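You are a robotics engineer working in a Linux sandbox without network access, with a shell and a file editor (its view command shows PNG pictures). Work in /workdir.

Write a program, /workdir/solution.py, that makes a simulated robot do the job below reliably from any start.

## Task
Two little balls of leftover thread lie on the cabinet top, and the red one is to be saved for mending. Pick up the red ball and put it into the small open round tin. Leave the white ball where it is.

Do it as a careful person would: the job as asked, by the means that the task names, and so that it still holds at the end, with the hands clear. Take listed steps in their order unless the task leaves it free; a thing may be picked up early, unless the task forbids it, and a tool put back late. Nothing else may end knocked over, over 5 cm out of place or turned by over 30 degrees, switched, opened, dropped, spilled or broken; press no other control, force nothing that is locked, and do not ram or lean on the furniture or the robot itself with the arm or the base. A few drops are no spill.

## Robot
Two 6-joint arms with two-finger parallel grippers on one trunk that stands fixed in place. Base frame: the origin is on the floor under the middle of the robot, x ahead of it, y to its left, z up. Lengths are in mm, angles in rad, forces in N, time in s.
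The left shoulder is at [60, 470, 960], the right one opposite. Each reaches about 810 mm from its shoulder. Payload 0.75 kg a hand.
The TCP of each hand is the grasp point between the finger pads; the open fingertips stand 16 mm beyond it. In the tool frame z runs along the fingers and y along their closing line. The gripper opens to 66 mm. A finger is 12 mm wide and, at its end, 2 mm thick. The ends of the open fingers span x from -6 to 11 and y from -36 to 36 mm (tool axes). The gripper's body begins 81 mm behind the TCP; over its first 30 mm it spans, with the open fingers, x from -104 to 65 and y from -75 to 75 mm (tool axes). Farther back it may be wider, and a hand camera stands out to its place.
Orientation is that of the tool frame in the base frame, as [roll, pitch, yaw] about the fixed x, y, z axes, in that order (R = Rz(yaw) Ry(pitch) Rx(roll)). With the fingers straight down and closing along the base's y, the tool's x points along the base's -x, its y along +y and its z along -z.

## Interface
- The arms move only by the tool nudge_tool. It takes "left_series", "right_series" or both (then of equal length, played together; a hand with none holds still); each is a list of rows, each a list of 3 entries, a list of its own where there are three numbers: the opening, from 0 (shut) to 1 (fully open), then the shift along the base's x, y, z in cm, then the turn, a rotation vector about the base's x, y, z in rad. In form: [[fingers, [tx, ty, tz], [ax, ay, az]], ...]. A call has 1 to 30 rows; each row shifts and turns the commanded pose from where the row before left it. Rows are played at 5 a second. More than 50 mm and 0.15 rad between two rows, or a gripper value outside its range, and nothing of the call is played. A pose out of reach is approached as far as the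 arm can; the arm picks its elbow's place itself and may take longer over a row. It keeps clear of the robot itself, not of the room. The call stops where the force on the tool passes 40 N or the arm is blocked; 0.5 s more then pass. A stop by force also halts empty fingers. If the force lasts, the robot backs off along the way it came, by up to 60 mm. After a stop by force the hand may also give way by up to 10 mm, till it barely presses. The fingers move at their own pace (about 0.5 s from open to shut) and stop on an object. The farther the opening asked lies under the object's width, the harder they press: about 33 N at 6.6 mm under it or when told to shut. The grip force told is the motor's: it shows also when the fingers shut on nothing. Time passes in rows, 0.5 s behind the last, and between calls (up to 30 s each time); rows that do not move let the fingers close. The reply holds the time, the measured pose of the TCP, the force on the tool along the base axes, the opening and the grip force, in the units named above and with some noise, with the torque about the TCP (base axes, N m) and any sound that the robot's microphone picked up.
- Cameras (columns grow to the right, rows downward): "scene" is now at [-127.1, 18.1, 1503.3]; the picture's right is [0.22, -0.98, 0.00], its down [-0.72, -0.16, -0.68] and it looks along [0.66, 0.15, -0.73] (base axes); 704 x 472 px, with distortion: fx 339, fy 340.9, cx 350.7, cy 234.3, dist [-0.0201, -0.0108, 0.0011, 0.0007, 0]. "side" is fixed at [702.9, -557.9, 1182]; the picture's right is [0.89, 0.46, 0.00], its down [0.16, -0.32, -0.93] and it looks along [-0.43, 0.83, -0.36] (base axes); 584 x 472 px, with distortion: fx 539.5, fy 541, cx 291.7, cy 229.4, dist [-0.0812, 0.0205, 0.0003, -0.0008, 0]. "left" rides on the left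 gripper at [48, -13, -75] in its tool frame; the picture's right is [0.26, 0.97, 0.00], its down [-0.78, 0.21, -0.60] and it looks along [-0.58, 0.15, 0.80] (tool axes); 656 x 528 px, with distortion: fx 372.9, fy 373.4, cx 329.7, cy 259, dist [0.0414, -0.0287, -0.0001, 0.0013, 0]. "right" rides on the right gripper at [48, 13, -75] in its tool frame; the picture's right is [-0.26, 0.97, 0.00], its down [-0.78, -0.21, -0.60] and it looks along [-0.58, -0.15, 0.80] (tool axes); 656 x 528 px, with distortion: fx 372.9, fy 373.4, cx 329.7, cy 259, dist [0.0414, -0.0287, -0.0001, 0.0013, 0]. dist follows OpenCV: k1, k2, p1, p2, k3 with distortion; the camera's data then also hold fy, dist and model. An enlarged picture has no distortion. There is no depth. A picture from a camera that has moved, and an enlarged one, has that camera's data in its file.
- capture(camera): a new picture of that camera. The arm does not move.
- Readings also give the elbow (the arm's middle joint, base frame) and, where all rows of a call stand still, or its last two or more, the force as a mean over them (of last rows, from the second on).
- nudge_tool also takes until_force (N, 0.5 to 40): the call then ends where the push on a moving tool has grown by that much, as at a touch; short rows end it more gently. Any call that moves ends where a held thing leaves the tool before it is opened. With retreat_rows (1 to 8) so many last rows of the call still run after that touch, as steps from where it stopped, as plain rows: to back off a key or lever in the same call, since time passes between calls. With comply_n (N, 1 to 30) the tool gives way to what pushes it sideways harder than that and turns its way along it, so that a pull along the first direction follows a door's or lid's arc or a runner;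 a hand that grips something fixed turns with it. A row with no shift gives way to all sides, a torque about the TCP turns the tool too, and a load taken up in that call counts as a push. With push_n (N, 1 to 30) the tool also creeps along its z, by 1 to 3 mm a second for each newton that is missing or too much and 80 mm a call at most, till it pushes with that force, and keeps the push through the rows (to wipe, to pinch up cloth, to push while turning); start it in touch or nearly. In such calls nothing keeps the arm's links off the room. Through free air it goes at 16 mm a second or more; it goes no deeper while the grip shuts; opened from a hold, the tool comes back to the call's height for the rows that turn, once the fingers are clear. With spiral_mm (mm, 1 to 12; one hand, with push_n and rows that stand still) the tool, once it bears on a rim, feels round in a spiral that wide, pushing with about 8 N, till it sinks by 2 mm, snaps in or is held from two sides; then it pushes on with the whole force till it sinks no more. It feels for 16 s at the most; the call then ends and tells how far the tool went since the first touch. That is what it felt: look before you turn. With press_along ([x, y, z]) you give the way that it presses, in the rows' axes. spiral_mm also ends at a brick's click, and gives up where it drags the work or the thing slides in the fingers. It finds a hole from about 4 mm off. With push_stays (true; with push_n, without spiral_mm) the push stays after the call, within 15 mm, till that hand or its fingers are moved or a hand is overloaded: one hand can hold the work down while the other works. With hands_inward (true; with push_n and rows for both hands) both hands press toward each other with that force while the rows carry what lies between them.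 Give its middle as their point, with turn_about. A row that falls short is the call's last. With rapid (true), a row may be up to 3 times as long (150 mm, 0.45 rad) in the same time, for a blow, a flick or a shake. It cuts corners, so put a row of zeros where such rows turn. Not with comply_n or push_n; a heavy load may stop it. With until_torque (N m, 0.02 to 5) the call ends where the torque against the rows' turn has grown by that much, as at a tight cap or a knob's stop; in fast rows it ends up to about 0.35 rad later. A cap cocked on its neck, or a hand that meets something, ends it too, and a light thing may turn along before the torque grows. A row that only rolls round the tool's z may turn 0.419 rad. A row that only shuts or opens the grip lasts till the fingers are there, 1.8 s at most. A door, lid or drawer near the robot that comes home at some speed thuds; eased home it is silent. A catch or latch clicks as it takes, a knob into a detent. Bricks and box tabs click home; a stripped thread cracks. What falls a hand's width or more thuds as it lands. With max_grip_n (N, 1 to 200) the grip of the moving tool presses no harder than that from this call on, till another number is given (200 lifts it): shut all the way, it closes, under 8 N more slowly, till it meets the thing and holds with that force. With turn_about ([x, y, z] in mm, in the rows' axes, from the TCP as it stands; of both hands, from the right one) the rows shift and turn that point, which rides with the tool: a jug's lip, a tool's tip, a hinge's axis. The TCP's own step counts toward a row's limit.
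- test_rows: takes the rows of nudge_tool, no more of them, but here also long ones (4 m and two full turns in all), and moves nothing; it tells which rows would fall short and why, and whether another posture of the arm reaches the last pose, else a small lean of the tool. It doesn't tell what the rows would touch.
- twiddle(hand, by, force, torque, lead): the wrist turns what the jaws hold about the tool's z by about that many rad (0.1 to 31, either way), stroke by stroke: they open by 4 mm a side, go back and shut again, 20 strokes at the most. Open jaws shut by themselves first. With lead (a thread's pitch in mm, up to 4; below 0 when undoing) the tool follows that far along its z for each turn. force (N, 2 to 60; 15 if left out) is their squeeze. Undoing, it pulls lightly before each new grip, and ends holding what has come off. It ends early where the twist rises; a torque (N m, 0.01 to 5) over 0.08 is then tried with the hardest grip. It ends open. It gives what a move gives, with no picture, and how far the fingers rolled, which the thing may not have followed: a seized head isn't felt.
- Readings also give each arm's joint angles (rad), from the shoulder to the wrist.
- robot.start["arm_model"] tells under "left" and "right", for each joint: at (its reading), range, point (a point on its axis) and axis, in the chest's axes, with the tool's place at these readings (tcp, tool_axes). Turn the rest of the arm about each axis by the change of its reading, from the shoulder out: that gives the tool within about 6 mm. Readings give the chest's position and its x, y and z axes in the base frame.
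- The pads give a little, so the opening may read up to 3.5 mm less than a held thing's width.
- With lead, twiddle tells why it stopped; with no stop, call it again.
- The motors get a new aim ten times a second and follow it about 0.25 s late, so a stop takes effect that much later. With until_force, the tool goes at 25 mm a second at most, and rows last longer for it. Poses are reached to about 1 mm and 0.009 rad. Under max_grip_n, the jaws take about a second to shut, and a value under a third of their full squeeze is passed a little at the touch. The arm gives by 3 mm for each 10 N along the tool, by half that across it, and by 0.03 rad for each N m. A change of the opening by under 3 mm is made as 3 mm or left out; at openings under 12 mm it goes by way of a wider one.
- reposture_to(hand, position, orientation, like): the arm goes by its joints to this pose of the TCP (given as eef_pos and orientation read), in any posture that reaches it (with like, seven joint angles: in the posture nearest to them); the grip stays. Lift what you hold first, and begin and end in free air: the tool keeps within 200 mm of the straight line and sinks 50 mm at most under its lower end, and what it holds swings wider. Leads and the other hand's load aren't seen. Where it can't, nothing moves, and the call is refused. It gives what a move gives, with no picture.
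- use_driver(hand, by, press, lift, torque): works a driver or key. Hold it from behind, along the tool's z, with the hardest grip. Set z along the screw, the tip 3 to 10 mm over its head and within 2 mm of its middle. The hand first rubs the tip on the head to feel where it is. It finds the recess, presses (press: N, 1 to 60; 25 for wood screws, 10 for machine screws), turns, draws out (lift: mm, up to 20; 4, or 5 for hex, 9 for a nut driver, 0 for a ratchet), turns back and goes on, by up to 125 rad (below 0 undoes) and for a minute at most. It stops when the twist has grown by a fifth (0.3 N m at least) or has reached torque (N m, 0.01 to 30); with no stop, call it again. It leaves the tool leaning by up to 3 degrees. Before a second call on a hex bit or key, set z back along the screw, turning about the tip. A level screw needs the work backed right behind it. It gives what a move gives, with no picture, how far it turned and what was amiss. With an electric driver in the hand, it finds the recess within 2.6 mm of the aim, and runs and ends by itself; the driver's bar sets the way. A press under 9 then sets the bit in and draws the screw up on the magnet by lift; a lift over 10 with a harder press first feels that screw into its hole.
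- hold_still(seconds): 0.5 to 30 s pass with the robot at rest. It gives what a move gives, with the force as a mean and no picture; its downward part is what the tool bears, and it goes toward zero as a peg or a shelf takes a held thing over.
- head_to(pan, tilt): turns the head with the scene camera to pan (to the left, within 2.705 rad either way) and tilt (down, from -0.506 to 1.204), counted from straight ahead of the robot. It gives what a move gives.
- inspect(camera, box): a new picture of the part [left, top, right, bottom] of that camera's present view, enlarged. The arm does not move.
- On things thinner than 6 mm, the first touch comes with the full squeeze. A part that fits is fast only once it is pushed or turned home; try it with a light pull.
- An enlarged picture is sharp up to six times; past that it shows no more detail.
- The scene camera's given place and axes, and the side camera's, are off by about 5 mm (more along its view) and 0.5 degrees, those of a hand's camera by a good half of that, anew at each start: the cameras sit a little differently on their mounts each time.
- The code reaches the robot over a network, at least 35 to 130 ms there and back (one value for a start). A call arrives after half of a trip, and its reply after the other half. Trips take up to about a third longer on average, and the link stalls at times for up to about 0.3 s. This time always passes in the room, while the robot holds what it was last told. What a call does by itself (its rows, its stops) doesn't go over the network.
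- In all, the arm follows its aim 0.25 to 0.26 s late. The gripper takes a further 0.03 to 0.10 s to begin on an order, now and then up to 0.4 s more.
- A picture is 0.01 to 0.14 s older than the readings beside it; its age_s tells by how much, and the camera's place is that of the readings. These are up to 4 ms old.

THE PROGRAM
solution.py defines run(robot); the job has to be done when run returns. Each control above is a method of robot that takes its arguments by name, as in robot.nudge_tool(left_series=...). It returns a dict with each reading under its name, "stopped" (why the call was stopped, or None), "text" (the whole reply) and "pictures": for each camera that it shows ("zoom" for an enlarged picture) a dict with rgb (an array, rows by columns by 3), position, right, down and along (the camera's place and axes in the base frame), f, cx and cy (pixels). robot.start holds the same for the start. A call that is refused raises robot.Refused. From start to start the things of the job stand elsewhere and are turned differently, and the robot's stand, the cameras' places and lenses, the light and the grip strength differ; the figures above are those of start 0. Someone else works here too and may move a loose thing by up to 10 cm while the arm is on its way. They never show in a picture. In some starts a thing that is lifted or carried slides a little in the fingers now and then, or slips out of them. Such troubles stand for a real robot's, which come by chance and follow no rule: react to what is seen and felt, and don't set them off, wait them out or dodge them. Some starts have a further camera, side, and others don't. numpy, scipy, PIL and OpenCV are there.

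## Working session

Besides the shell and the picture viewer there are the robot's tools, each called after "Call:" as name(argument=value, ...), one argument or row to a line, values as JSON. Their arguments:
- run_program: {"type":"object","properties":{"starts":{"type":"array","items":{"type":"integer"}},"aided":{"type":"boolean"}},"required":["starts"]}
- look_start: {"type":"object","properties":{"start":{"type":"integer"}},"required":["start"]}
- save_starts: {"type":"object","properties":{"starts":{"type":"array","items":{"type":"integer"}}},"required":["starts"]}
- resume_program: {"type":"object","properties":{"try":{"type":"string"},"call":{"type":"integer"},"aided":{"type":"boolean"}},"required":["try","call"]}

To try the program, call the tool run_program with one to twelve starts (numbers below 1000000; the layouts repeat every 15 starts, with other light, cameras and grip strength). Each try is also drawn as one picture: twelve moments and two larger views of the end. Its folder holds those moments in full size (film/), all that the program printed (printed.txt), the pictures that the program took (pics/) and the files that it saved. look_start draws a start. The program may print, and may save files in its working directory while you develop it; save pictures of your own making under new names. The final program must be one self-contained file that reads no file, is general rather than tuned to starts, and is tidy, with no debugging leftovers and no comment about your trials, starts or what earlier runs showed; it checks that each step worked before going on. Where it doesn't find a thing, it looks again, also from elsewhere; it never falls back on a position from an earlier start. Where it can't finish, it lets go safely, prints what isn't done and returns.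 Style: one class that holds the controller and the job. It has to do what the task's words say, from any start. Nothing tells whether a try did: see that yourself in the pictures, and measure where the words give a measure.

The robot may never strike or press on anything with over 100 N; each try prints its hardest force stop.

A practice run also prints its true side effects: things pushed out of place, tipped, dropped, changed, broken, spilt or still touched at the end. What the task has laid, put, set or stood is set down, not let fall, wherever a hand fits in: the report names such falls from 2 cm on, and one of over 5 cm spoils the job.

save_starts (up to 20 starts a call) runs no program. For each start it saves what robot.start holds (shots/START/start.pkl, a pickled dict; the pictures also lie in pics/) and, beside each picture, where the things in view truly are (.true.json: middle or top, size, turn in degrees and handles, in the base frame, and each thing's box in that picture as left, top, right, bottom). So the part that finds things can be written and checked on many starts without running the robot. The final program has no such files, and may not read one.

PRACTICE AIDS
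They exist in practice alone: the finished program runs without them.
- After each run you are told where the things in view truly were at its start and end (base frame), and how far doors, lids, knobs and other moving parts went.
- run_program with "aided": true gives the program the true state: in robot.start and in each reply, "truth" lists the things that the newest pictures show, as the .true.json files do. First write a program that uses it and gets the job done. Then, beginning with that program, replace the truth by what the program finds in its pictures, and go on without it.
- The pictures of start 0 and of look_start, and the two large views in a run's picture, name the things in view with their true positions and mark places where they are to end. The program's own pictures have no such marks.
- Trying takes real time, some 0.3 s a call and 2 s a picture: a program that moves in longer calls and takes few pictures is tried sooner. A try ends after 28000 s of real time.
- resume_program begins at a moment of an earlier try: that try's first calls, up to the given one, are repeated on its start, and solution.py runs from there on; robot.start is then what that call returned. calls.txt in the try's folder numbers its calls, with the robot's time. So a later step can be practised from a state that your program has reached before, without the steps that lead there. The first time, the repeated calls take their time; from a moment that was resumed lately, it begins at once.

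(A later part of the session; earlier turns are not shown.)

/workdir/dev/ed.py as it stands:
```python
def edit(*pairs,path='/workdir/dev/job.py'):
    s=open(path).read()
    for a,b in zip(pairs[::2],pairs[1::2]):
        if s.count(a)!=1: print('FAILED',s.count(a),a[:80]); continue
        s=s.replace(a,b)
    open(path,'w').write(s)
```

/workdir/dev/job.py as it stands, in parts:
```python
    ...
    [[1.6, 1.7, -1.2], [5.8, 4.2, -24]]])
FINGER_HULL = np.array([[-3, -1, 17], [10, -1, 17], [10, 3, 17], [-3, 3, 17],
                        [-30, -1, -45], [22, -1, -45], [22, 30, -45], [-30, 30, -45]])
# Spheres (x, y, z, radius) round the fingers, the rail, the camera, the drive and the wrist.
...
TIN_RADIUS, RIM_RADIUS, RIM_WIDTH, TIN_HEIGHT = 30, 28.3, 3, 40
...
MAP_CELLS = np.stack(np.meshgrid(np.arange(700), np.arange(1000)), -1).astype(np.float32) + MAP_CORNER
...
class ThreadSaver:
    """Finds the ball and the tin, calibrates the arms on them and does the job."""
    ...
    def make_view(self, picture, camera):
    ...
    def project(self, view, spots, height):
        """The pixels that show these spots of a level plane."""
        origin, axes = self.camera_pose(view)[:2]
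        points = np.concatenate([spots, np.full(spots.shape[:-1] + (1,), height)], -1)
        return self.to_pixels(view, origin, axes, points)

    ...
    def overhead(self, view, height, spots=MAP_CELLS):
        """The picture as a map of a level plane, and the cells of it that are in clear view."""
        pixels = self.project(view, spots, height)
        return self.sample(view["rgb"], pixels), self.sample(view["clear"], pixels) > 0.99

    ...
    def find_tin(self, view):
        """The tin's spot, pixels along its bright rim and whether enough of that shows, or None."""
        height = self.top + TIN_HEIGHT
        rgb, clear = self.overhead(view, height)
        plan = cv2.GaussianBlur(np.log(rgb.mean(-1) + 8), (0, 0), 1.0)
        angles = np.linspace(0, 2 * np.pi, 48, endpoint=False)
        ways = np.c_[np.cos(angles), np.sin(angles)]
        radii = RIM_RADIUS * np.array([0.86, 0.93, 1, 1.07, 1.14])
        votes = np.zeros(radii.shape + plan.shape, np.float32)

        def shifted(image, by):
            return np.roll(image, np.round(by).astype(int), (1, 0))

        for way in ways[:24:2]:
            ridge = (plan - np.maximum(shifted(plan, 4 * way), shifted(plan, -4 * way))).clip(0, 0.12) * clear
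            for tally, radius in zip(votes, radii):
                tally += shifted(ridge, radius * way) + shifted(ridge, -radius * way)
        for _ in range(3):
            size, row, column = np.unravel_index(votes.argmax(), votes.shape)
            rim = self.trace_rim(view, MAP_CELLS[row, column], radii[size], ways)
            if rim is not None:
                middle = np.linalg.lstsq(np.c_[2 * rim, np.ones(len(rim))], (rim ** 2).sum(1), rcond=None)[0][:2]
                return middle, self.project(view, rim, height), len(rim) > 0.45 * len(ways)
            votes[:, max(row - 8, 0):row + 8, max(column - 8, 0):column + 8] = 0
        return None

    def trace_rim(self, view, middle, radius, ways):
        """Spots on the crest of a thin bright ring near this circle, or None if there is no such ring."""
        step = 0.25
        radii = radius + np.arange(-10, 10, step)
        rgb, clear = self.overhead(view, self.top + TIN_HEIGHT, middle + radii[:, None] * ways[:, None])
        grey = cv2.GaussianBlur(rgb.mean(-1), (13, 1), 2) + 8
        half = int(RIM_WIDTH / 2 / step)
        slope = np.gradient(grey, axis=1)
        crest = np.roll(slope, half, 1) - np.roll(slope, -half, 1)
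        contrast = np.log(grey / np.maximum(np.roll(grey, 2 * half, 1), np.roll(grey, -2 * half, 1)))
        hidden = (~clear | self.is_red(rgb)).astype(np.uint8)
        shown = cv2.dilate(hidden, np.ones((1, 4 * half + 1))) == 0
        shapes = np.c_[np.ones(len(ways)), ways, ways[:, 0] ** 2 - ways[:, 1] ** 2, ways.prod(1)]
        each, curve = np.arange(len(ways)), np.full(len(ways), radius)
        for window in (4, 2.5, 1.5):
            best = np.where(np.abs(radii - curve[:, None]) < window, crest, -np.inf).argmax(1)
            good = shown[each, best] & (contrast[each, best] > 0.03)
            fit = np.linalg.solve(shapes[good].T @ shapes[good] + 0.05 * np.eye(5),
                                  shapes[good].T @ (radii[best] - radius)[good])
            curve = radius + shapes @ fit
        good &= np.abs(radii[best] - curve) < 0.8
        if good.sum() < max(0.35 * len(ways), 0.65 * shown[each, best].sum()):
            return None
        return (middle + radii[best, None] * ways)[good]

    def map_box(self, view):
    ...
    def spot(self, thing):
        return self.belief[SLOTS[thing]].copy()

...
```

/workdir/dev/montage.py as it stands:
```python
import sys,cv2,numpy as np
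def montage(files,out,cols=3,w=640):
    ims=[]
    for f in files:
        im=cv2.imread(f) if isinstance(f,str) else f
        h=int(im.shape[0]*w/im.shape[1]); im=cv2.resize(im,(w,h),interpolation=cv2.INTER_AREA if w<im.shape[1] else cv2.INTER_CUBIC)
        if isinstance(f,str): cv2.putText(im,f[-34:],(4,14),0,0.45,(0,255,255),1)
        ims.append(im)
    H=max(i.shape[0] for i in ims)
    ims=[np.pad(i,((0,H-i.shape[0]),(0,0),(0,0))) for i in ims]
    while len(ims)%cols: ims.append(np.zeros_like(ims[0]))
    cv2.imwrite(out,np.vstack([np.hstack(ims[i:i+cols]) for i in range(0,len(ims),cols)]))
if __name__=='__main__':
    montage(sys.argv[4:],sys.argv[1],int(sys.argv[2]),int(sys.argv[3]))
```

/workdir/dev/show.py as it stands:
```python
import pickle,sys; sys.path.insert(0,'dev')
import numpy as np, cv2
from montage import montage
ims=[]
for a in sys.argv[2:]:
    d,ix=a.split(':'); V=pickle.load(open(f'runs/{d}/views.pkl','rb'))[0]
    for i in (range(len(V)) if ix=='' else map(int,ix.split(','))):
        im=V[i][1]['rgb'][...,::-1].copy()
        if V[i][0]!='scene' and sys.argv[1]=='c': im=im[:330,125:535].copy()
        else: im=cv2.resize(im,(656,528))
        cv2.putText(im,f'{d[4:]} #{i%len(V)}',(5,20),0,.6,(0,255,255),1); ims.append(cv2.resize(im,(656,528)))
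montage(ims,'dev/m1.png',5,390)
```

```bash
cd /workdir && head -60 runs/009_start8/log.txt; echo; head -60 runs/009_start13/log.txt
```

```text
   2.4 move l [ 245  100 1040] yaw -40 lean -0 d 98 err [1.4 1.3 0.4] rot 11 gap 66.0 F [10.0, -17.2, 6.2]
   5.0 move l [ 230  330 1080] yaw -40 lean -0 d 233 err [-1.2  1.5  5.1] rot 16 gap 66.0 F [8.7, -7.5, 6.1]
   7.4 move r [ 245.  -210.7 1040. ] yaw 40 lean -0 d 118 err [ 0.2 -0.9  3. ] rot 14 gap 66.0 F [10.3, 11.4, 4.0]
   9.7 move r [ 230 -330 1080] yaw 40 lean -0 d 125 err [-0.4  0.3  0.8] rot 7 gap 66.0 F [7.5, 7.8, 5.9]
  10.8    see#1 scene tin 45 w chi 0.5   [360.1 100.1] top 770.4  
  10.8    see#1 scene ball 1 w chi 0.1   [ 296.9 -130.1] top 770.4  nw 122
  13.9 move r [ 245 -100 1040] yaw 40 lean -0 d 234 err [ 1.3  1.6 -8.3] rot 27 gap 66.0 F [-6.9, -16.8, -8.4]
  13.9    see#2 right tin 33 w chi 0.8   [362.4  98.9] top 767.8 hd 7.4 
  13.9    see#2 right ball 1 w chi 0.0   [ 299.5 -132.5] top 768.0 hd 6.5 nw 123
  16.9 move r [348.4  71.4 911.4] yaw 62 lean 17 d 232 err [-2.2 -1.8 -8.2] rot 16 gap 66.0 F [-14.5, -23.5, -1.8]
  16.9    see#3 right tin 45 w chi 2.2   [366.1 104.7] top 768.6 hd 1.5 
  19.8 move r [ 305.3 -124.4  897.6] yaw 38 lean -0 d 202 err [-2.3  0.9 12.1] rot 18 gap 66.0 F [9.9, 14.1, -2.3]
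  19.8    see#4 right ball 1 w chi 0.0   [ 302.2 -126.2] top 768.7 hd 2.7 nw 122
  21.5 move r [ 304.8 -124.2  852.7] yaw 38 lean -0 d 57 err [ 0.3 -2.8 -4.7] rot 6 gap 66.0 F [1.8, 3.2, 5.1]
  21.5    see#5 right ball 1 w chi 0.0   [ 302.2 -126.2] top 768.7 hd 2.6 nw 120
  23.6 move r [ 304.8 -124.2  815.7] yaw 38 lean -0 d 32 err [-0.  -0.6  1.4] rot 8 gap 66.0 F [2.2, 1.8, 6.5]
  23.6    see#6 right ball 1 w chi 0.0   [ 302.3 -126.3] top 768.9 hd 2.5 nw 122
  25.5 move r [ 305.  -124.2  793.4] yaw 38 lean -0 d 24 err [ 0.5  0.  -0.7] rot 4 gap 50.0 F [1.6, 4.2, 6.0]
  26.9 move r [ 305.  -124.2  785.4] yaw 38 lean -0 d 7 err [-1.  -0.9  1.1] rot 5 gap 50.0 F [3.8, 2.8, 6.5]
  27.9 settled [-1.1 -0.8  1. ]
  31.3 fingers right 0 gap 22.0 force 3.8 tip h 1.8
  33.2 move r [ 305.3 -125.   809.9] yaw 38 lean 0 d 23 err [0.5 3.  3.3] rot 7 gap 17.8 F [4.5, 5.3, -6.5]
  33.2 red share 1.00
  35.1 move r [ 305.5 -122.4  855. ] yaw 37 lean 1 d 42 err [-0.9 -1.5 -0.9] rot 2 gap 17.8 F [-1.7, -2.4, -10.0]
  37.7 move r [356.5  93.3 852.5] yaw 51 lean 20 d 223 err [ -0.7  -1.5 -17.2] rot 19 gap 17.8 F [-14.2, -28.9, -0.2]
  37.7 SETBACK the tin is not where it was
  39.6 move r [351.4  86.5 855.1] yaw 51 lean 19 d 21 err [2.1 2.  3. ] rot 4 gap 17.8 F [14.7, 28.6, -3.5]
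  41.6 move r [402.7 -18.1 857.9] yaw 36 lean -0 d 117 err [-0.4  1.3  2.9] rot 3 gap 17.8 F [-18.9, -24.6, -2.3]
  44.2 move r [402.7 -18.1 797.9] yaw 36 lean -0 d 63 err [-1.8 -4.   1.6] rot 8 gap 17.8 F [1.5, 2.4, 4.8]
  45.8 move r [402.7 -18.1 789.9] yaw 36 lean -0 d 11 err [ 0.3 -0.8 -0.7] rot 5 gap 17.8 F [-16.3, -23.6, 1.8]
  46.8 settled [0.5 0.7 1.8]
  48.8 fingers right 49.5 gap 49.8 force 0.0 tip h 6.0
  51.6 move r [402.5 -17.9 894.9] yaw 36 lean 0 d 104 err [ 2.3  4.3 -1.8] rot 5 gap 49.8 F [3.9, 3.8, -6.9]
  54.2 move r [ 245 -100 1040] yaw 40 lean -0 d 234 err [ 1.8  0.6 11. ] rot 13 gap 65.8 F [9.6, 17.0, 5.5]
  56.8 move r [ 230 -330 1080] yaw 40 lean -0 d 233 err [-2.3  1.6  6.9] rot 17 gap 65.8 F [7.7, 8.9, 7.1]
  57.9    see#12 scene tin 47 w chi 0.6   [365.8 104.9] top 769.1  
  57.9    see#12 scene ball 1 w chi 0.5 MOVED  [402.4 -18.1] top 769.1  nw 108
  61.0 move l [ 245  100 1040] yaw -40 lean -0 d 237 err [  1.1  -3.2 -10.4] rot 22 gap 66.0 F [-7.3, 15.4, -8.0]
  61.0    see#13 left tin 47 w chi 2.4   [364.6 105.8] top 770.2 hd 4.4 
  61.0    see#13 left ball 1 w chi 0.1   [401.6 -16.9] top 770.2 hd 4.3 nw 111
  63.7 move l [365.3 105.1 918.2] yaw -44 lean -0 d 164 err [-2.4  5.3  2.5] rot 13 gap 66.0 F [-11.5, 12.5, 0.1]
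  63.7    see#14 left tin 48 w chi 1.8   [368.5 103.8] top 770.7 hd 1.2 
  63.7    see#14 left ball 1 p chi 0.2   [404.2 -19.2] top 770.8 hd 1.2 nw 111
  66.6 move l [389.2 -18.3 899.6] yaw -3 lean 9 d 134 err [-2.4 -2.4 -5.5] rot 32 gap 66.0 F [-16.0, 27.8, -3.4]
  66.6    see#15 left tin 24 w chi 0.5   [369.6 103.1] top 770.5 hd 1.3 
  66.6    see#15 left ball 1 w chi 0.0   [405.5 -20. ] top 770.5 hd 1.3 nw 108
  68.3 move l [397.2 -20.3 854.9] yaw 2 lean 9 d 40 err [ 0.7  2.7 -4.3] rot 5 gap 66.0 F [3.6, -6.2, 5.4]
  68.3    see#16 left ball 1 w chi 0.4   [405.1 -19.7] top 770.9 hd 1.3 nw 110
  70.6 move l [402.4 -19.8 818.7] yaw 2 lean 9 d 33 err [-1.6 -1.6  2.9] rot 8 gap 66.0 F [2.7, -4.6, 5.4]
  70.6    see#17 left ball 1 w chi 0.1   [405.1 -19.5] top 771.1 hd 1.3 nw 108
  72.8 move l [405.3 -19.5 797.8] yaw 2 lean 9 d 24 err [ 1.5  0.4 -0.8] rot 4 gap 50.0 F [-16.0, 23.1, 4.3]
  74.2 move l [406.5 -19.5 789.8] yaw 2 lean 9 d 7 err [ 1.3 -1.2 -0.1] rot 3 gap 50.0 F [-17.6, 26.1, 2.2]
  75.4 settled [ 0.8  0.1 -1.5]
  78.7 fingers left 0 gap 20.2 force 5.5 tip h 2.0
  80.1 move l [404.4 -19.9 812.4] yaw 2 lean 9 d 23 err [-1.5  2.5 -6. ] rot 20 gap 20.2 F [1.2, -0.9, -8.3]
  80.1 red share 0.89
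  82.2 move l [395.5 -18.7 857.4] yaw 3 lean 8 d 52 err [ 0.8 -3.1  6.1] rot 19 gap 20.2 F [-0.1, 0.7, -8.5]
  84.6 move l [370.3 102.6 857.1] yaw -38 lean -0 d 127 err [ 2.1 -0.9  7.4] rot 29 gap 20.2 F [13.7, -16.2, -2.8]
  84.6    see#19 left tin 33 w chi 2.6   [369.4 103.5] top 771.5 hd 0.7 
  86.4 move l [370.2 102.9 839.5] yaw -38 lean -0 d 25 err [-2.6  2.  -1.3] rot 10 gap 20.2 F [2.2, -1.8, 5.4]

   2.4 move l [ 245.   112.8 1040. ] yaw -40 lean -0 d 46 err [-0.   1.4 -0.1] rot 15 gap 66.0 F [9.4, -16.8, 5.1]
   5.1 move l [ 230  330 1080] yaw -40 lean -0 d 220 err [-0.4  0.3  5.4] rot 15 gap 66.0 F [8.4, -7.3, 4.3]
   7.7 move r [ 245.  -123.4 1040. ] yaw 40 lean -0 d 87 err [ 0.9 -0.1 -0. ] rot 10 gap 66.0 F [7.8, 13.2, 4.4]
  10.4 move r [ 230 -330 1080] yaw 40 lean -0 d 211 err [-2.5 -0.4  8.2] rot 19 gap 66.0 F [6.6, 7.8, 5.7]
  11.7    see#1 scene tin 45 w chi 0.9   [620.3 102.7] top 769.6  
  11.7    see#1 scene ball 1 w chi 0.3   [516.    6.2] top 769.6  nw 99
  15.0 move l [ 245  100 1040] yaw -40 lean -0 d 236 err [ 0.1 -1.7 -7.2] rot 20 gap 66.0 F [-6.4, 14.1, -6.5]
  15.0    see#2 left ball 1 w chi 0.7   [514.9   7.8] top 765.6 hd 15.0 nw 104
  19.0 move l [580.7 129.8 903.3] yaw -33 lean 26 d 360 err [-1.9  1.3 -7.6] rot 17 gap 66.0 F [-17.7, 10.2, 0.0]
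  19.0    see#3 left tin 46 w chi 2.1   [622.6 102.5] top 773.3 hd 1.8 
  21.5 move l [483.2  24.9 897.6] yaw -28 lean 20 d 143 err [-0.8  2.5  0.1] rot 10 gap 66.0 F [-15.4, 19.1, -1.4]
  21.5    see#4 left ball 1 w chi 0.3   [518.6   4.9] top 773.6 hd 1.9 nw 102
  23.3 move l [497.8  16.1 855.6] yaw -28 lean 20 d 46 err [-2.1 -0.1 -0.2] rot 7 gap 66.0 F [-16.5, 16.7, 1.6]
  23.3    see#5 left ball 1 w chi 0.5   [519.2   3.6] top 772.8 hd 1.7 nw 101
  25.4 move l [509.5   8.8 820. ] yaw -28 lean 20 d 37 err [-0.5  1.2 -0.3] rot 6 gap 66.0 F [-18.1, 17.4, 2.6]
  25.4    see#6 left ball 1 w chi 0.5   [519.8   2.8] top 772.8 hd 1.4 nw 103
  27.4 move l [516.2   4.7 799.9] yaw -28 lean 20 d 21 err [ 1.3  0.6 -0.3] rot 6 gap 50.0 F [-21.7, 23.1, 2.1]
  28.8 move l [518.6   3.4 792.4] yaw -28 lean 20 d 8 err [ 0.4 -0.5 -0.2] rot 4 gap 50.0 F [-20.1, 20.3, 4.5]
  29.9 settled [ 0.1 -0.9 -0.3]
  33.2 fingers left 0 gap 19.8 force 6.9 tip h 4.0
  34.6 move l [512.6   6.7 814. ] yaw -29 lean 20 d 22 err [ 0.9 -0.7 -4.9] rot 3 gap 18.6 F [22.3, -22.2, -7.2]
  34.6 red share 0.98
  36.8 move l [497.5  14.8 859. ] yaw -28 lean 20 d 53 err [-1.  -0.1 -0.1] rot 8 gap 18.6 F [19.2, -21.6, -4.9]
  38.9 move l [605.3 109.4 853.7] yaw -28 lean 29 d 144 err [-0.3 -3.4  3.6] rot 17 gap 18.6 F [4.0, -3.2, 4.8]
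  38.9    see#8 left tin 27 w chi 1.2   [624.1  99.7] top 772.6 hd 0.8 
  40.8 move l [612.9 105.6 837.7] yaw -28 lean 29 d 21 err [-1.5  2.4 -0.6] rot 5 gap 18.6 F [-22.1, 14.7, 1.0]
  40.8 SETBACK the tin is not where it was
  43.0 move l [601.2 113.2 858.3] yaw -28 lean 28 d 24 err [ 1.5 -0.6 -1.6] rot 9 gap 18.6 F [22.4, -14.8, -5.9]
  45.7 move l [399.2  -0.  861.9] yaw 3 lean 3 d 233 err [2.  0.8 5. ] rot 33 gap 18.6 F [-16.5, 23.9, -1.0]
  48.5 move l [402.3   0.1 802. ] yaw 3 lean 3 d 65 err [-3.   2.9 -1.9] rot 8 gap 18.6 F [2.4, -3.1, 4.8]
  49.9 move l [402.7   0.1 794. ] yaw 3 lean 3 d 8 err [ 0.  -1.8  4. ] rot 7 gap 18.8 F [-15.6, 20.8, 5.5]
  51.5 move l [402.7   0.1 794. ] yaw 3 lean 3 d 4 err [-0.9 -0.7 -1. ] rot 2 gap 18.8 F [-1.0, -1.2, 7.1]
  52.5 settled [-0.6 -0.9  1.1]
  55.0 fingers left 49.5 gap 49.6 force 0.0 tip h 4.5
  57.9 move l [396.4  -0.5 898.8] yaw 3 lean 3 d 106 err [ 3.6 -3.1 -1.6] rot 6 gap 49.6 F [8.6, -11.6, -5.7]
  60.5 move l [ 245  100 1040] yaw -40 lean -0 d 235 err [3.3 0.2 7.9] rot 21 gap 65.6 F [9.6, -15.1, 3.2]
  63.1 move l [ 230  330 1080] yaw -40 lean -0 d 233 err [-3.9 -1.6  6.5] rot 15 gap 65.6 F [8.2, -9.0, 5.0]
  64.2    see#13 scene tin 45 w chi 0.5   [623.7  99.2] top 772.7  
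  64.2    see#13 scene ball 1 w chi 0.4 MOVED  [399.1  -1.9] top 772.7  nw 134
  67.6 move l [ 245  100 1040] yaw -40 lean -0 d 234 err [ 3.6  0.1 -8.7] rot 14 gap 65.6 F [-7.5, 14.1, -6.1]
  67.6    see#14 left ball 1 w chi 0.2   [399.   -0.7] top 772.3 hd 2.9 nw 134
  71.4 move l [581.8 128.2 907.6] yaw -33 lean 29 d 356 err [-3.9  1.2 -9.6] rot 16 gap 65.6 F [-16.6, 9.6, 1.5]
  71.4    see#15 left tin 46 w chi 0.9   [624.4 100.1] top 772.5 hd 0.9 
  76.0 move l [404.    6.6 901.7] yaw -123 lean 6 d 213 err [1.9 0.6 3.4] rot 43 gap 65.6 F [-19.5, 24.2, -4.1]
  76.0    see#16 left ball 1 w chi 0.9   [398.3  -1.3] top 773.4 hd 1.1 nw 137
  77.8 move l [398.6  -0.8 857.8] yaw -123 lean 3 d 49 err [-3.2  2.2 -1.7] rot 8 gap 65.6 F [-0.2, 0.6, 4.4]
  77.8    see#17 left ball 1 w chi 0.0   [398.2  -1.4] top 773.2 hd 1.1 nw 134
  80.0 move l [397.5  -2.5 820.5] yaw -123 lean 3 d 36 err [-0.7  1.3  0.9] rot 4 gap 65.6 F [0.8, -0.8, 5.6]
  80.0    see#18 left ball 1 w chi 0.2   [398.   -1.7] top 772.7 hd 1.1 nw 135
  82.2 move l [396.8  -3.6 799. ] yaw -123 lean 3 d 22 err [ 0.4 -0.4 -0. ] rot 9 gap 48.6 F [-13.1, 18.3, 2.9]
  83.6 move l [396.6  -3.9 791. ] yaw -123 lean 3 d 8 err [-0.1  0.9 -1. ] rot 4 gap 48.6 F [-15.3, 21.8, 4.4]
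  84.7 settled [0.5 0.6 0.8]
  87.9 fingers left 0 gap 19.9 force 4.4 tip h 4.7
  89.4 move l [398.1  -3.4 813.8] yaw -123 lean 3 d 20 err [-0.  -0.9 -4.1] rot 6 gap 19.6 F [0.3, -1.4, -9.1]
  89.4 red share 1.00
  91.6 move l [399.6  -2.6 858.8] yaw -123 lean 3 d 49 err [ 1.8 -1.2  0.3] rot 4 gap 19.6 F [4.8, -6.1, -7.6]
  95.6 move l [606.4 111.8 853.5] yaw -33 lean 29 d 235 err [-1.9 -2.5 -2.7] rot 37 gap 18.1 F [-19.0, 12.5, 2.0]
  95.6    see#20 left tin 21 p chi 0.2   [624.1 100.2] top 772.7 hd 0.7 
  97.3 move l [613.6 107.1 837.7] yaw -33 lean 29 d 16 err [1.3 0.4 1.8] rot 7 gap 18.1 F [6.1, -4.5, 3.9]
  97.3    see#21 left tin 21 p chi 0.0   [624.1 100.2] top 772.6 hd 0.6 
```

```bash
cd /workdir && python3 dev/show.py f 009_start8:7,8,9,10 009_start13:8,9,10,11,20,21 && python3 - <<'E'
import cv2
im=cv2.imread('/workdir/dev/m1.png'); print(im.shape)
E
```

```text
(626, 1950, 3)
```

View /workdir/dev/m1.png

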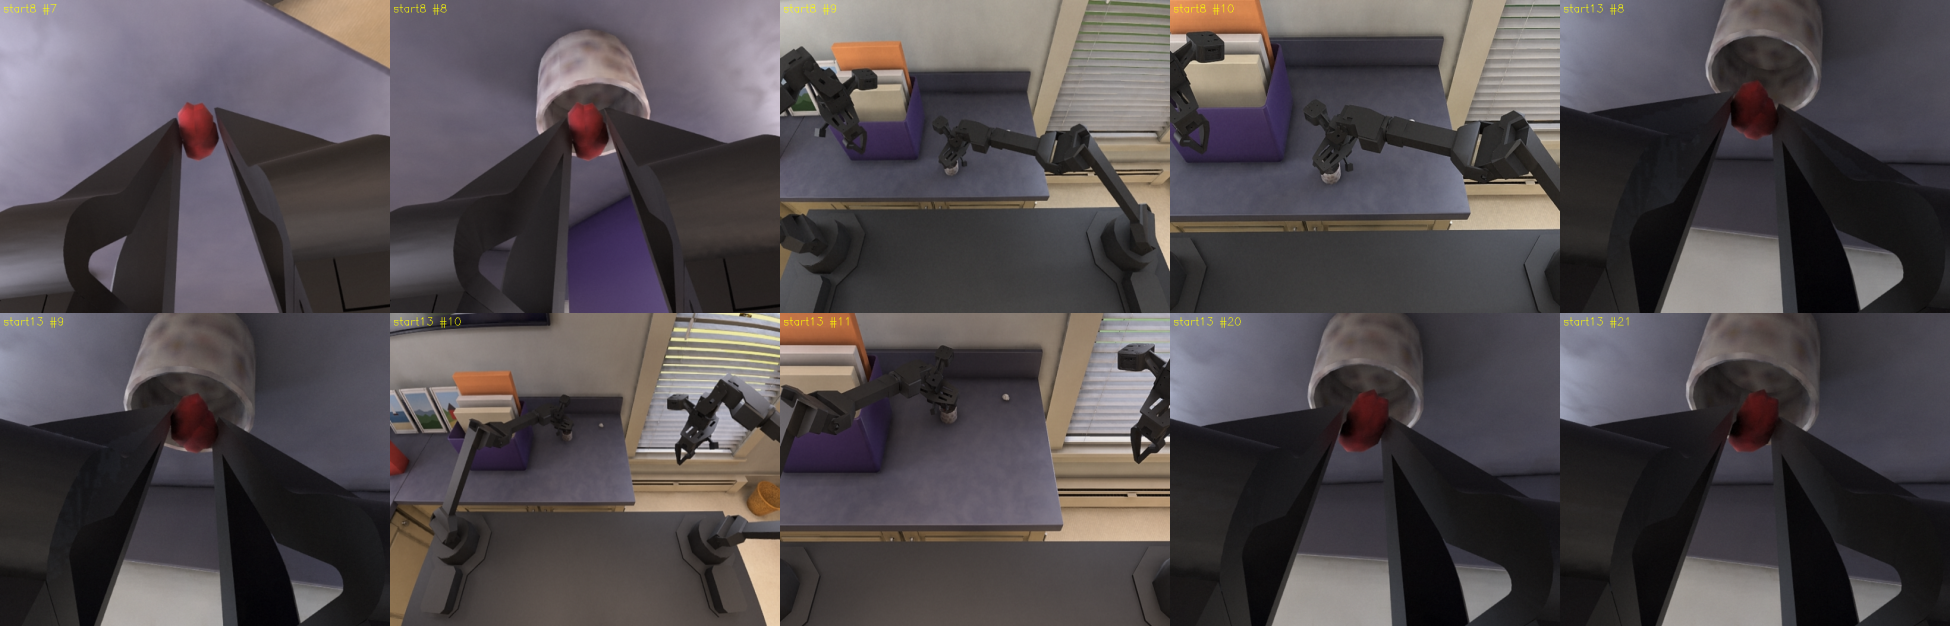

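```bash
cd /workdir && cat > dev/replay.py <<'E'
import sys,pickle,importlib; sys.path.insert(0,'/workdir/dev')
import numpy as np, cv2, job
np.set_printoptions(precision=2,suppress=True,linewidth=200)
class R: 
    class Refused(Exception): pass
def load(run):
    V,model,bel,box,scr=pickle.load(open(f'/workdir/runs/{run}/views.pkl','rb'))
    r=R(); r.start=dict(V[0][2]); r.start['arm_model']=model
    j=job.ThreadSaver(r); j.box=box
    return j,V
def view(j,V,i):
    c,p,rd,b,cs=V[i]; j.readings=rd; j.belief=b.copy(); j.camera_shift=dict(cs)
    return j.make_view(p,c)
E
cat > dev/t5.py <<'E'
from replay import *
from montage import montage
ims=[]
for run,i in [('009_start8',8),('009_start13',8),('009_start13',9),('009_start13',20),('009_start13',21)]:
    j,V=load(run); v=view(j,V,i)
    print(run,i,j.spot('tin'),j.top,j.find_tin(v) and j.find_tin(v)[0])
    angles = np.linspace(0, 2 * np.pi, 48, endpoint=False); ways = np.c_[np.cos(angles), np.sin(angles)]
    r=j.trace_rim(v,j.spot('tin'),job.RIM_RADIUS,ways); print(None if r is None else len(r))
    g=np.stack(np.meshgrid(np.arange(-50,50,.2),np.arange(-50,50,.2)),-1)+j.spot('tin')
    rgb,clear=j.overhead(v,j.top+40,g); im=rgb[...,::-1].copy(); im[~clear]*=.6
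    im=np.ascontiguousarray(im.clip(0,255).astype(np.uint8))
    for w in ways: cv2.circle(im,tuple(((w*28.3+50)*5).astype(int)),1,(0,255,255),-1)
    if r is not None:
        for q in r: cv2.circle(im,tuple(((q-j.spot('tin')+50)*5).astype(int)),2,(0,255,0),-1)
    ims.append(im)
montage(ims,'/workdir/dev/m1.png',3,500)
E
cd dev && python3 t5.py
```

```text
009_start8 8 [365.94 104.83] 768.9316341837329 None
None
009_start13 8 [624.11  99.62] 772.8259131825412 [623.93  99.53]
24
009_start13 9 [624.08  99.74] 772.6308912732438 None
None
009_start13 20 [624.15 100.21] 772.6677384066471 [622.86 100.89]
20
009_start13 21 [624.14 100.21] 772.6763230453978 [623.02 100.59]
19
```

View /workdir/dev/m1.png

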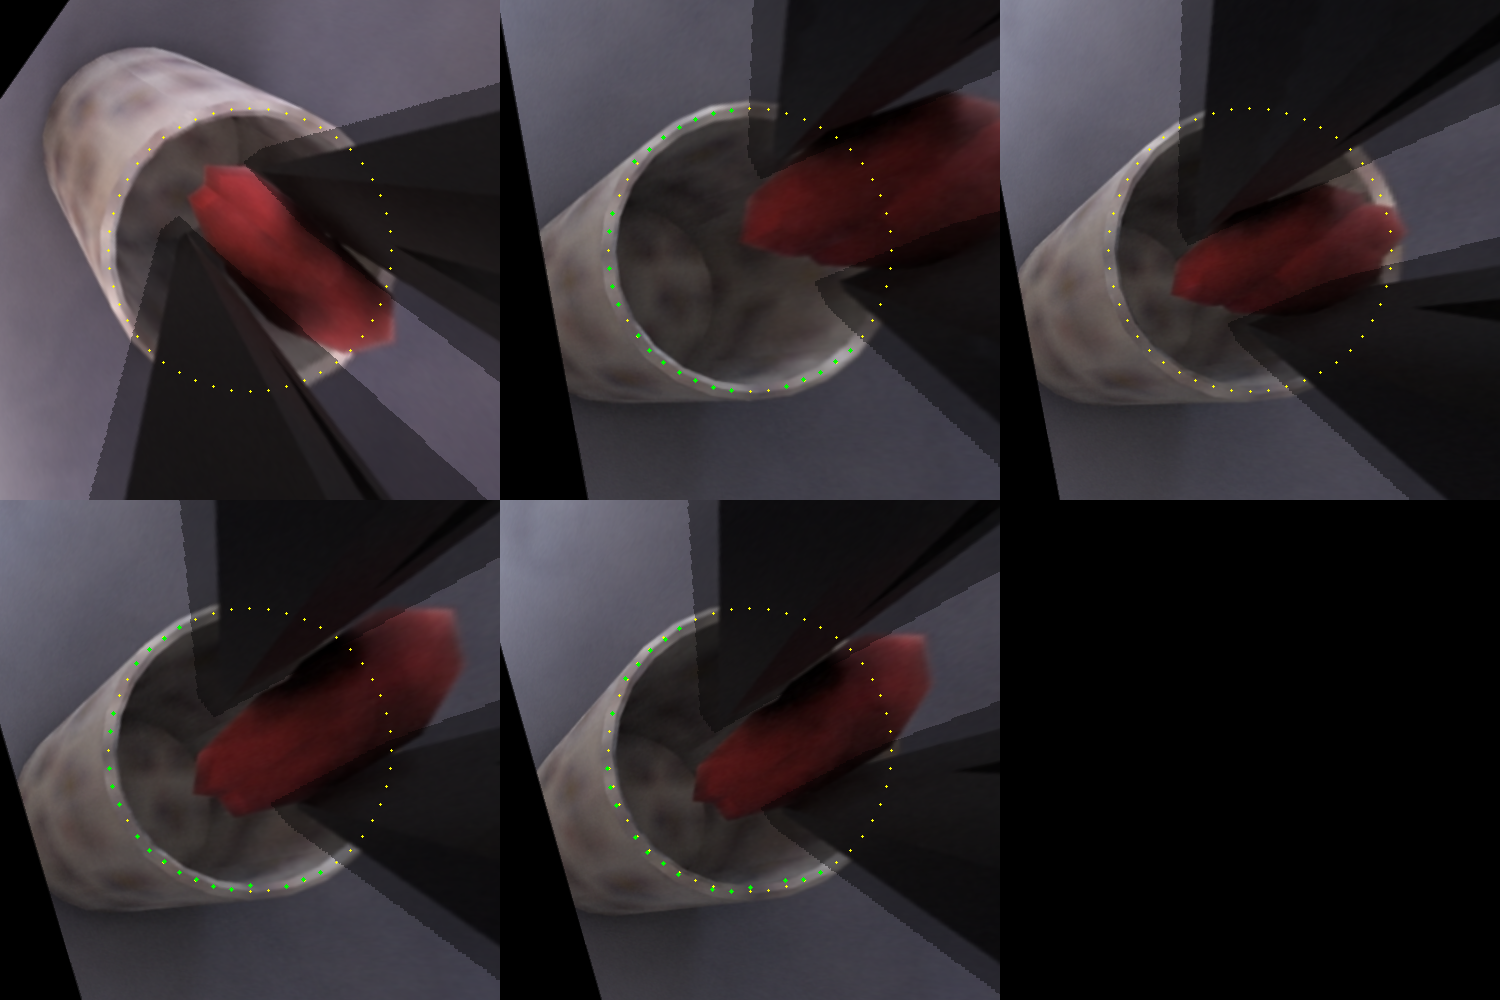

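```bash
cd /workdir && sed -n 60,100p runs/009_start13/log.txt; ls runs/009_start13 runs/009_start13/film; python3 - <<'E'
import glob,re,numpy as np
rows=[]
for d in sorted(glob.glob('/workdir/runs/00[789]_*')):
    for l in open(d+'/log.txt'):
        m=re.search(r'move (.) \[(.*?)\] yaw (\S+) lean (\S+) d (\S+) err \[(.*?)\] rot (\S+) gap (\S+)',l)
        if m:
            P=np.array(m[2].split(),float); e=np.array(m[6].split(),float)
            rows.append((d[-12:],P[2],float(m[5]),e,float(m[8])))
for name,f in [('carry long',lambda r:r[4]<30 and r[2]>70 and r[1]<880),('short',lambda r:r[2]<70 and r[1]<880)]:
    E=np.array([r[3] for r in rows if f(r)]); print(name,len(E),np.sort(E[:,2])[:8],np.sort(E[:,2])[-8:],np.sort(np.linalg.norm(E[:,:2],axis=1))[-8:].round(1))
E
```

```text
  97.3    see#21 left tin 21 p chi 0.0   [624.1 100.2] top 772.6 hd 0.6 
  99.2 move l [622.4 101.3 818.4] yaw -33 lean 29 d 23 err [-2.2  2.3 -1.2] rot 8 gap 18.1 F [-23.3, 15.4, 2.8]
 100.9 move l [625.6  99.2 811.4] yaw -33 lean 29 d 9 err [-0.4  0.6 -0.5] rot 6 gap 18.1 F [-24.5, 16.0, 2.5]
 101.9 settled [ 0.4 -0.  -1.5]
 105.0 fingers left 23.9 gap 20.0 force 0.0 tip h 22.4
 106.6 fingers left 16.5 gap 18.4 force 3.7 tip h 22.5
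 108.4 move l [624.6 100.1 814.3] yaw -33 lean 29 d 4 err [-2.7  2.1 -4. ] rot 16 gap 17.7 F [28.2, -18.1, -5.7]
 110.4 fingers left 23.9 gap 22.7 force 0.0 tip h 23.8
 112.6 fingers left 19.2 gap 20.0 force 0.1 tip h 22.9
 114.6 move l [601.1 115.6 858.3] yaw -33 lean 28 d 53 err [ 3.4 -1.2  0.5] rot 8 gap 20.0 F [24.8, -14.7, -4.5]
 114.6 red share 0.00
 117.4 move l [586.7 126.1 898.3] yaw -33 lean 28 d 45 err [ 1.1 -1.2  2.5] rot 2 gap 65.7 F [21.9, -12.4, -4.2]
 118.7 move l [581.5 128.2 907.9] yaw -33 lean 29 d 10 err [-0.8 -0.9  0.7] rot 2 gap 65.7 F [22.5, -13.8, -0.9]
 118.7    see#23 left tin 47 w chi 1.0 MOVED  [619.7 103.8] top 772.8 hd 0.7 
 118.7    see#23 left ball 1 w chi 1.6 MOVED  [631.3  96.8] top 772.8 hd 0.7 nw 36
 122.8 move l [ 245.   127.3 1040. ] yaw -40 lean -0 d 360 err [ 3.8 -1.3 14.1] rot 25 gap 65.7 F [1.7, -2.0, -8.0]
 125.2 move l [ 230  330 1080] yaw -40 lean -0 d 206 err [-2.6 -0.6  5.3] rot 11 gap 65.7 F [7.2, -8.2, 4.6]
runs/009_start13:
calls.txt
film
film.png
log.txt
pics
printed.txt
solution.py
views.pkl

runs/009_start13/film:
00_0s.png
01_10s.png
02_19s.png
03_33s.png
04_41s.png
05_55s.png
06_71s.png
07_84s.png
08_96s.png
09_107s.png
10_119s.png
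11_125s.png
carry long 22 [-17.2 -10.8  -8.9  -4.8  -3.9  -3.4  -2.7  -1.9] [ 3.1  3.6  4.5  5.   7.4  7.9  8.  12.2] [2.5 3.1 3.2 3.2 3.4 3.7 3.9 4.8]
short 185 [-6.  -5.3 -5.2 -4.9 -4.8 -4.7 -4.3 -4.2] [3.7 3.7 3.8 4.  4.  4.1 4.6 6.1] [3.9 3.9 4.  4.2 4.3 4.4 4.4 5.1]
```

```bash
cd /workdir/dev && python3 - <<'E'
import sys; sys.path.insert(0,'/workdir/dev')
from ed import edit
edit('''        contrast = np.log(grey / np.maximum(np.roll(grey, 2 * half, 1), np.roll(grey, -2 * half, 1)))
''','''        inward, outward = (np.log(grey / np.roll(grey, by * half, 1)) for by in (2, -2))
        stands_out = (np.minimum(inward, outward) > 0.03) | ((inward > 0.2) & (outward > -0.1))
''',path='job.py')
edit('''shown[each, best] & (contrast[each, best] > 0.03)''','''(shown & stands_out)[each, best]''',path='job.py')
edit('''        for _ in range(3):
            size, row, column = np.unravel_index(votes.argmax(), votes.shape)
            rim = self.trace_rim(view, MAP_CELLS[row, column], radii[size], ways)
            if rim is not None:
                middle = np.linalg.lstsq(np.c_[2 * rim, np.ones(len(rim))], (rim ** 2).sum(1), rcond=None)[0][:2]
                return middle, self.project(view, rim, height), len(rim) > 0.45 * len(ways)
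            votes[:, max(row - 8, 0):row + 8, max(column - 8, 0):column + 8] = 0
        return None
''','''        circles = [(self.spot("tin"), RIM_RADIUS)]
        for _ in range(3):
            size, row, column = np.unravel_index(votes.argmax(), votes.shape)
            circles.append((MAP_CELLS[row, column], radii[size]))
            votes[:, max(row - 8, 0):row + 8, max(column - 8, 0):column + 8] = 0
        rim = max((self.trace_rim(view, *circle, ways) for circle in circles), key=len)
        if len(rim) < 0.3 * len(ways):
            return None
        middle = np.linalg.lstsq(np.c_[2 * rim, np.ones(len(rim))], (rim ** 2).sum(1), rcond=None)[0][:2]
        return middle, self.project(view, rim, height), len(rim) > 0.45 * len(ways)
''',path='job.py')
edit('''        if good.sum() < max(0.35 * len(ways), 0.65 * shown[each, best].sum()):
            return None
        return (middle + radii[best, None] * ways)[good]
''','''        good &= good.sum() > 0.65 * shown[each, best].sum()
        return (middle + radii[best, None] * ways)[good]
''',path='job.py')
edit('''"""Spots on the crest of a thin bright ring near this circle, or None if there is no such ring."""''','''"""Spots on the crest of a thin bright ring near this circle; none if there is no such ring."""''',path='job.py')
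E
cat > t6.py <<'E'
from replay import *
import glob,os
from multiprocessing import Pool
def f(run):
    j,V=load(run); out=[]
    for i,(c,p,rd,b,cs) in enumerate(V):
        if c=='scene' and 'dist' in p and np.any(p['dist']) : continue
        v=view(j,V,i); tin=j.spot('tin')
        if np.all(tin==0): tin=pickle.load(open(f'/workdir/runs/{run}/views.pkl','rb'))[2][21:23]
        s=j.find_tin(v)
        hold=any(0<rd[h+'_finger_gap']<30 for h in('left','right'))
        g=np.array([tin+[np.cos(a)*28,np.sin(a)*28] for a in np.linspace(0,6.28,48)]); vis=j.overhead(v,j.top+40,g[None])[1].mean()
        if s is not None:
            d=np.linalg.norm(s[0]-tin)
            if d>2.5 and (i>4 or d>25): out.append(f'#{i}{c[0]} d{d:.1f} n{len(s[1])}')
            elif hold: out.append(f'({len(s[1])},{d:.1f})')
        elif vis>.4: out.append(f'#{i}{c[0]} MISS vis{vis:.2f}')
        # false positives
        px=j.project(v,np.array([tin+[np.cos(a)*45,np.sin(a)*45] for a in np.linspace(0,6.28,48)]),j.top+40)
        if (px>-10).all() or True: cv2.fillConvexPoly(v['clear'],cv2.convexHull(px.clip(-5000,5000).astype(np.int32)),0)
        s=j.find_tin(v)
        if s is not None: out.append(f'FP#{i}{c[0]} {s[0]} n{len(s[1])}')
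    return run,out
runs=[os.path.basename(d) for p in sys.argv[1:] for d in sorted(glob.glob(f'/workdir/runs/{p}_*'))]
with Pool(4) as P:
    for r,o in P.imap(f,runs): print(r,*o)
E
nproc; time python3 t6.py 007 008 009
```

```text
2
007_start1 #2l d27.2 n48 FP#2l [401.95 223.68] n15 (34,0.7) (28,0.3) #11l d2.6 n20 #12l d3.0 n48
007_start4 #7r MISS vis0.50 (29,0.5) (29,0.1) (21,0.1)
008_start0 #4r d66.9 n46 FP#4r [630.22 144.48] n36 #5r d20.2 n17 #6r d18.4 n16 (28,0.3) (30,0.1) (23,0.3) (28,0.2)
008_start2 (28,0.1) (23,0.2) (26,0.2) (34,0.3)
008_start3 (27,0.2) (28,0.2) (36,1.0)
008_start5 #2r d26.7 n48 FP#2r [433.8  -49.73] n15 (22,0.7) (26,0.4) (24,0.4) (37,0.4)
008_start6 (28,0.6) (25,2.4) FP#9r [478.94 181.6 ] n21 (34,0.9)
008_start7 (31,1.1) (27,1.9) (36,0.2)
009_start10 (27,0.1) (29,0.2) (34,0.6)
009_start11 (29,1.0) (27,0.2) (32,2.2)
009_start12 (31,0.9) (25,0.3) (34,0.3)
009_start13 (29,0.2) (24,1.2) #11s MISS vis1.00 (23,1.4) (23,1.0) #22l d5.3 n37 #23l d5.9 n48
009_start14 (26,0.4) (28,0.2) (35,0.3)
009_start15 (28,0.6) (28,0.1) #10l d2.5 n33 #11l d2.9 n44
009_start8 (19,0.6) #10s MISS vis1.00 #13l d19.2 n48 #14l d4.2 n48 (33,0.4) (25,0.8) (30,0.3) (37,0.4)
009_start9 (28,0.4) (25,0.1) (26,0.5) (23,0.1) (37,0.2)
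real	0m21.073s
user	0m37.810s
sys	0m2.825s
```

```bash
cd /workdir/dev && cat > t7.py <<'E'
from replay import *
from montage import montage
ims=[]
for a in sys.argv[1:]:
    run,i,*m=a.split(':'); i=int(i)
    j,V=load(run); v=view(j,V,i); tin=j.spot('tin')
    if m:
        px=j.project(v,np.array([tin+[np.cos(a)*45,np.sin(a)*45] for a in np.linspace(0,6.28,48)]),j.top+40)
        cv2.fillConvexPoly(v['clear'],cv2.convexHull(px.clip(-5000,5000).astype(np.int32)),0)
    s=j.find_tin(v); im=v['rgb'][...,::-1].copy(); im[v['clear']<.99]*=.6; im=np.ascontiguousarray(im.clip(0,255).astype(np.uint8))
    for q in j.project(v,np.array([tin+[np.cos(a)*28.3,np.sin(a)*28.3] for a in np.linspace(0,6.28,48)]),j.top+40): cv2.circle(im,tuple(q.astype(int)),1,(0,255,255),-1)
    if s is not None:
        for q in s[1]: cv2.circle(im,tuple(q.astype(int)),2,(0,255,0),-1)
    ims.append(cv2.resize(im,(656,528)))
montage(ims,'/workdir/dev/m1.png',3,656)
E
python3 t7.py 008_start6:9:m 007_start4:7 008_start6:9 008_start7:9 009_start8:8 008_start0:5
```

```text
(no output)
```

View /workdir/dev/m1.png

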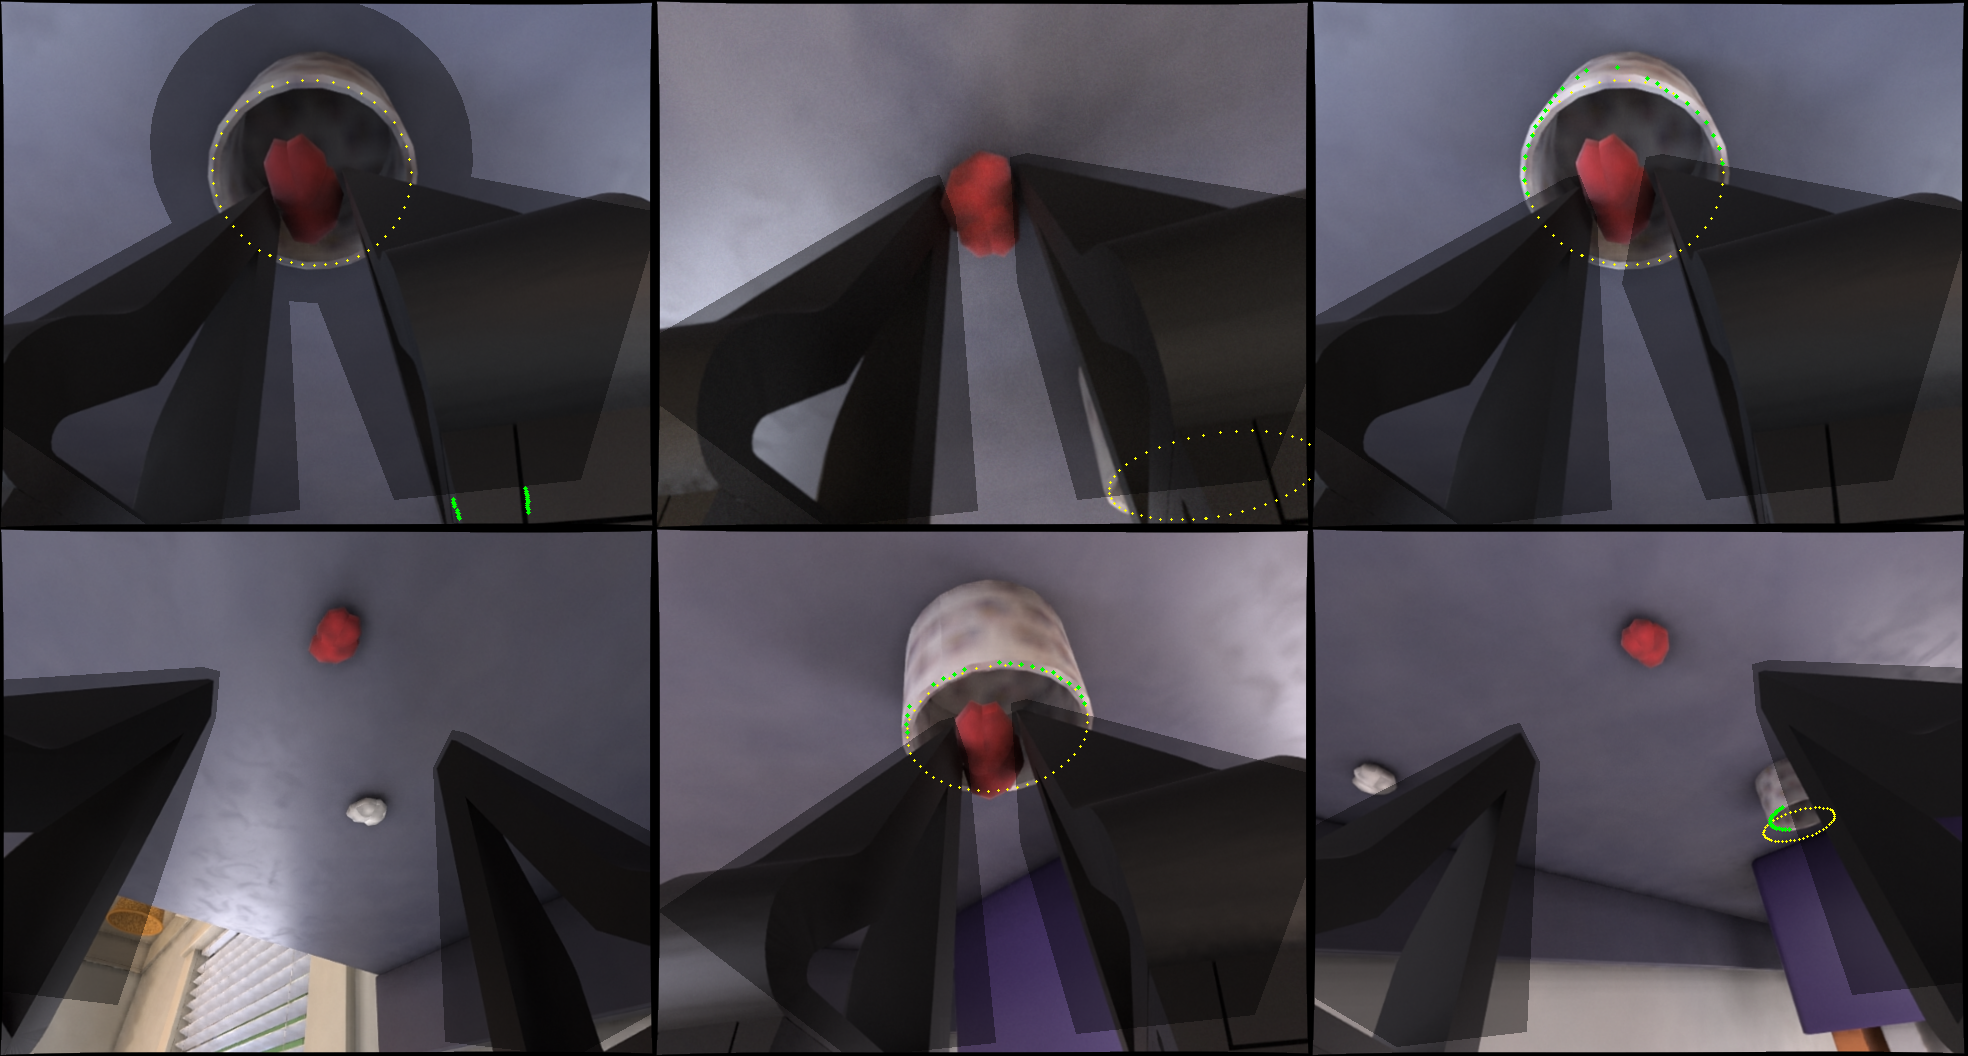

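```bash
cd /workdir/dev && python3 - <<'E'
import sys; sys.path.insert(0,'/workdir/dev')
from ed import edit
edit('''        rim = max((self.trace_rim(view, *circle, ways) for circle in circles), key=len)
''','''        _, rim = max((self.trace_rim(view, *circle, ways) for circle in circles), key=lambda trace: trace[0])
''',path='job.py')
edit('''        good &= good.sum() > 0.65 * shown[each, best].sum()
        return (middle + radii[best, None] * ways)[good]
''','''        good &= good.sum() > max(0.33 * len(ways), 0.65 * shown[each, best].sum())
        return crest[each, best][good].sum(), (middle + radii[best, None] * ways)[good]
''',path='job.py')
edit('''        if len(rim) < 0.3 * len(ways):
''','''        if not len(rim):
''',path='job.py')
edit('''"""Spots on the crest of a thin bright ring near this circle; none if there is no such ring."""''','''"""The strength of a thin bright ring near this circle and spots on its crest, if there is one."""''',path='job.py')
edit('''FINGER_HULL = np.array([[-3, -1, 17], [10, -1, 17], [10, 3, 17], [-3, 3, 17],
                        [-30, -1, -45], [22, -1, -45], [22, 30, -45], [-30, 30, -45]])''','''FINGER_HULL = np.array([[-3, -1, 17], [10, -1, 17], [10, 3, 17], [-3, 3, 17],
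                        [-36, -1, -62], [22, -1, -62], [22, 38, -62], [-36, 38, -62]])''',path='job.py')
E
python3 t6.py 007 008 009;  python3 t7.py 008_start6:9:m 007_start4:7 008_start6:9 008_start7:9 009_start8:8 008_start0:5
```

```text
007_start1 #2l d27.2 n48 (34,0.7) (30,0.4) #11l d2.7 n21 #12l d3.0 n48
007_start4 (28,0.2) (29,0.1) (23,0.2)
008_start0 #4r d66.9 n46 FP#4r [630.22 144.48] n36 #5r d20.2 n18 #6r d18.4 n16 (29,0.3) (31,0.1) (24,0.3) (29,0.1)
008_start2 (28,0.1) (24,0.1) (27,0.2) (34,0.3)
008_start3 (28,0.2) (28,0.2) (36,1.0)
008_start5 #2r d26.7 n48 (19,0.7) (26,0.4) (26,0.4) (38,0.4)
008_start6 (29,0.6) (27,0.1) (35,0.9)
008_start7 (32,1.1) (28,2.3) (36,0.2)
009_start10 (28,0.1) (30,0.2) (35,0.6)
009_start11 (30,1.0) (28,0.3) (32,2.2)
009_start12 (31,0.9) (29,1.6) (34,0.3)
009_start13 (29,0.2) (24,1.2) #11s MISS vis1.00 (24,1.3) (25,1.0) #22l d5.3 n37 #23l d5.9 n48
009_start14 (26,0.4) (30,0.2) (35,0.3)
009_start15 (30,0.5) (28,0.1) (33,2.5) #11l d2.9 n44
009_start8 (20,0.5) #10s MISS vis1.00 #13l d19.2 n48 #14l d4.2 n48 (32,0.7) (28,0.9) (30,0.4) (37,0.4)
009_start9 (29,0.4) (26,0.1) (27,0.4) (23,0.1) (38,0.2)
```

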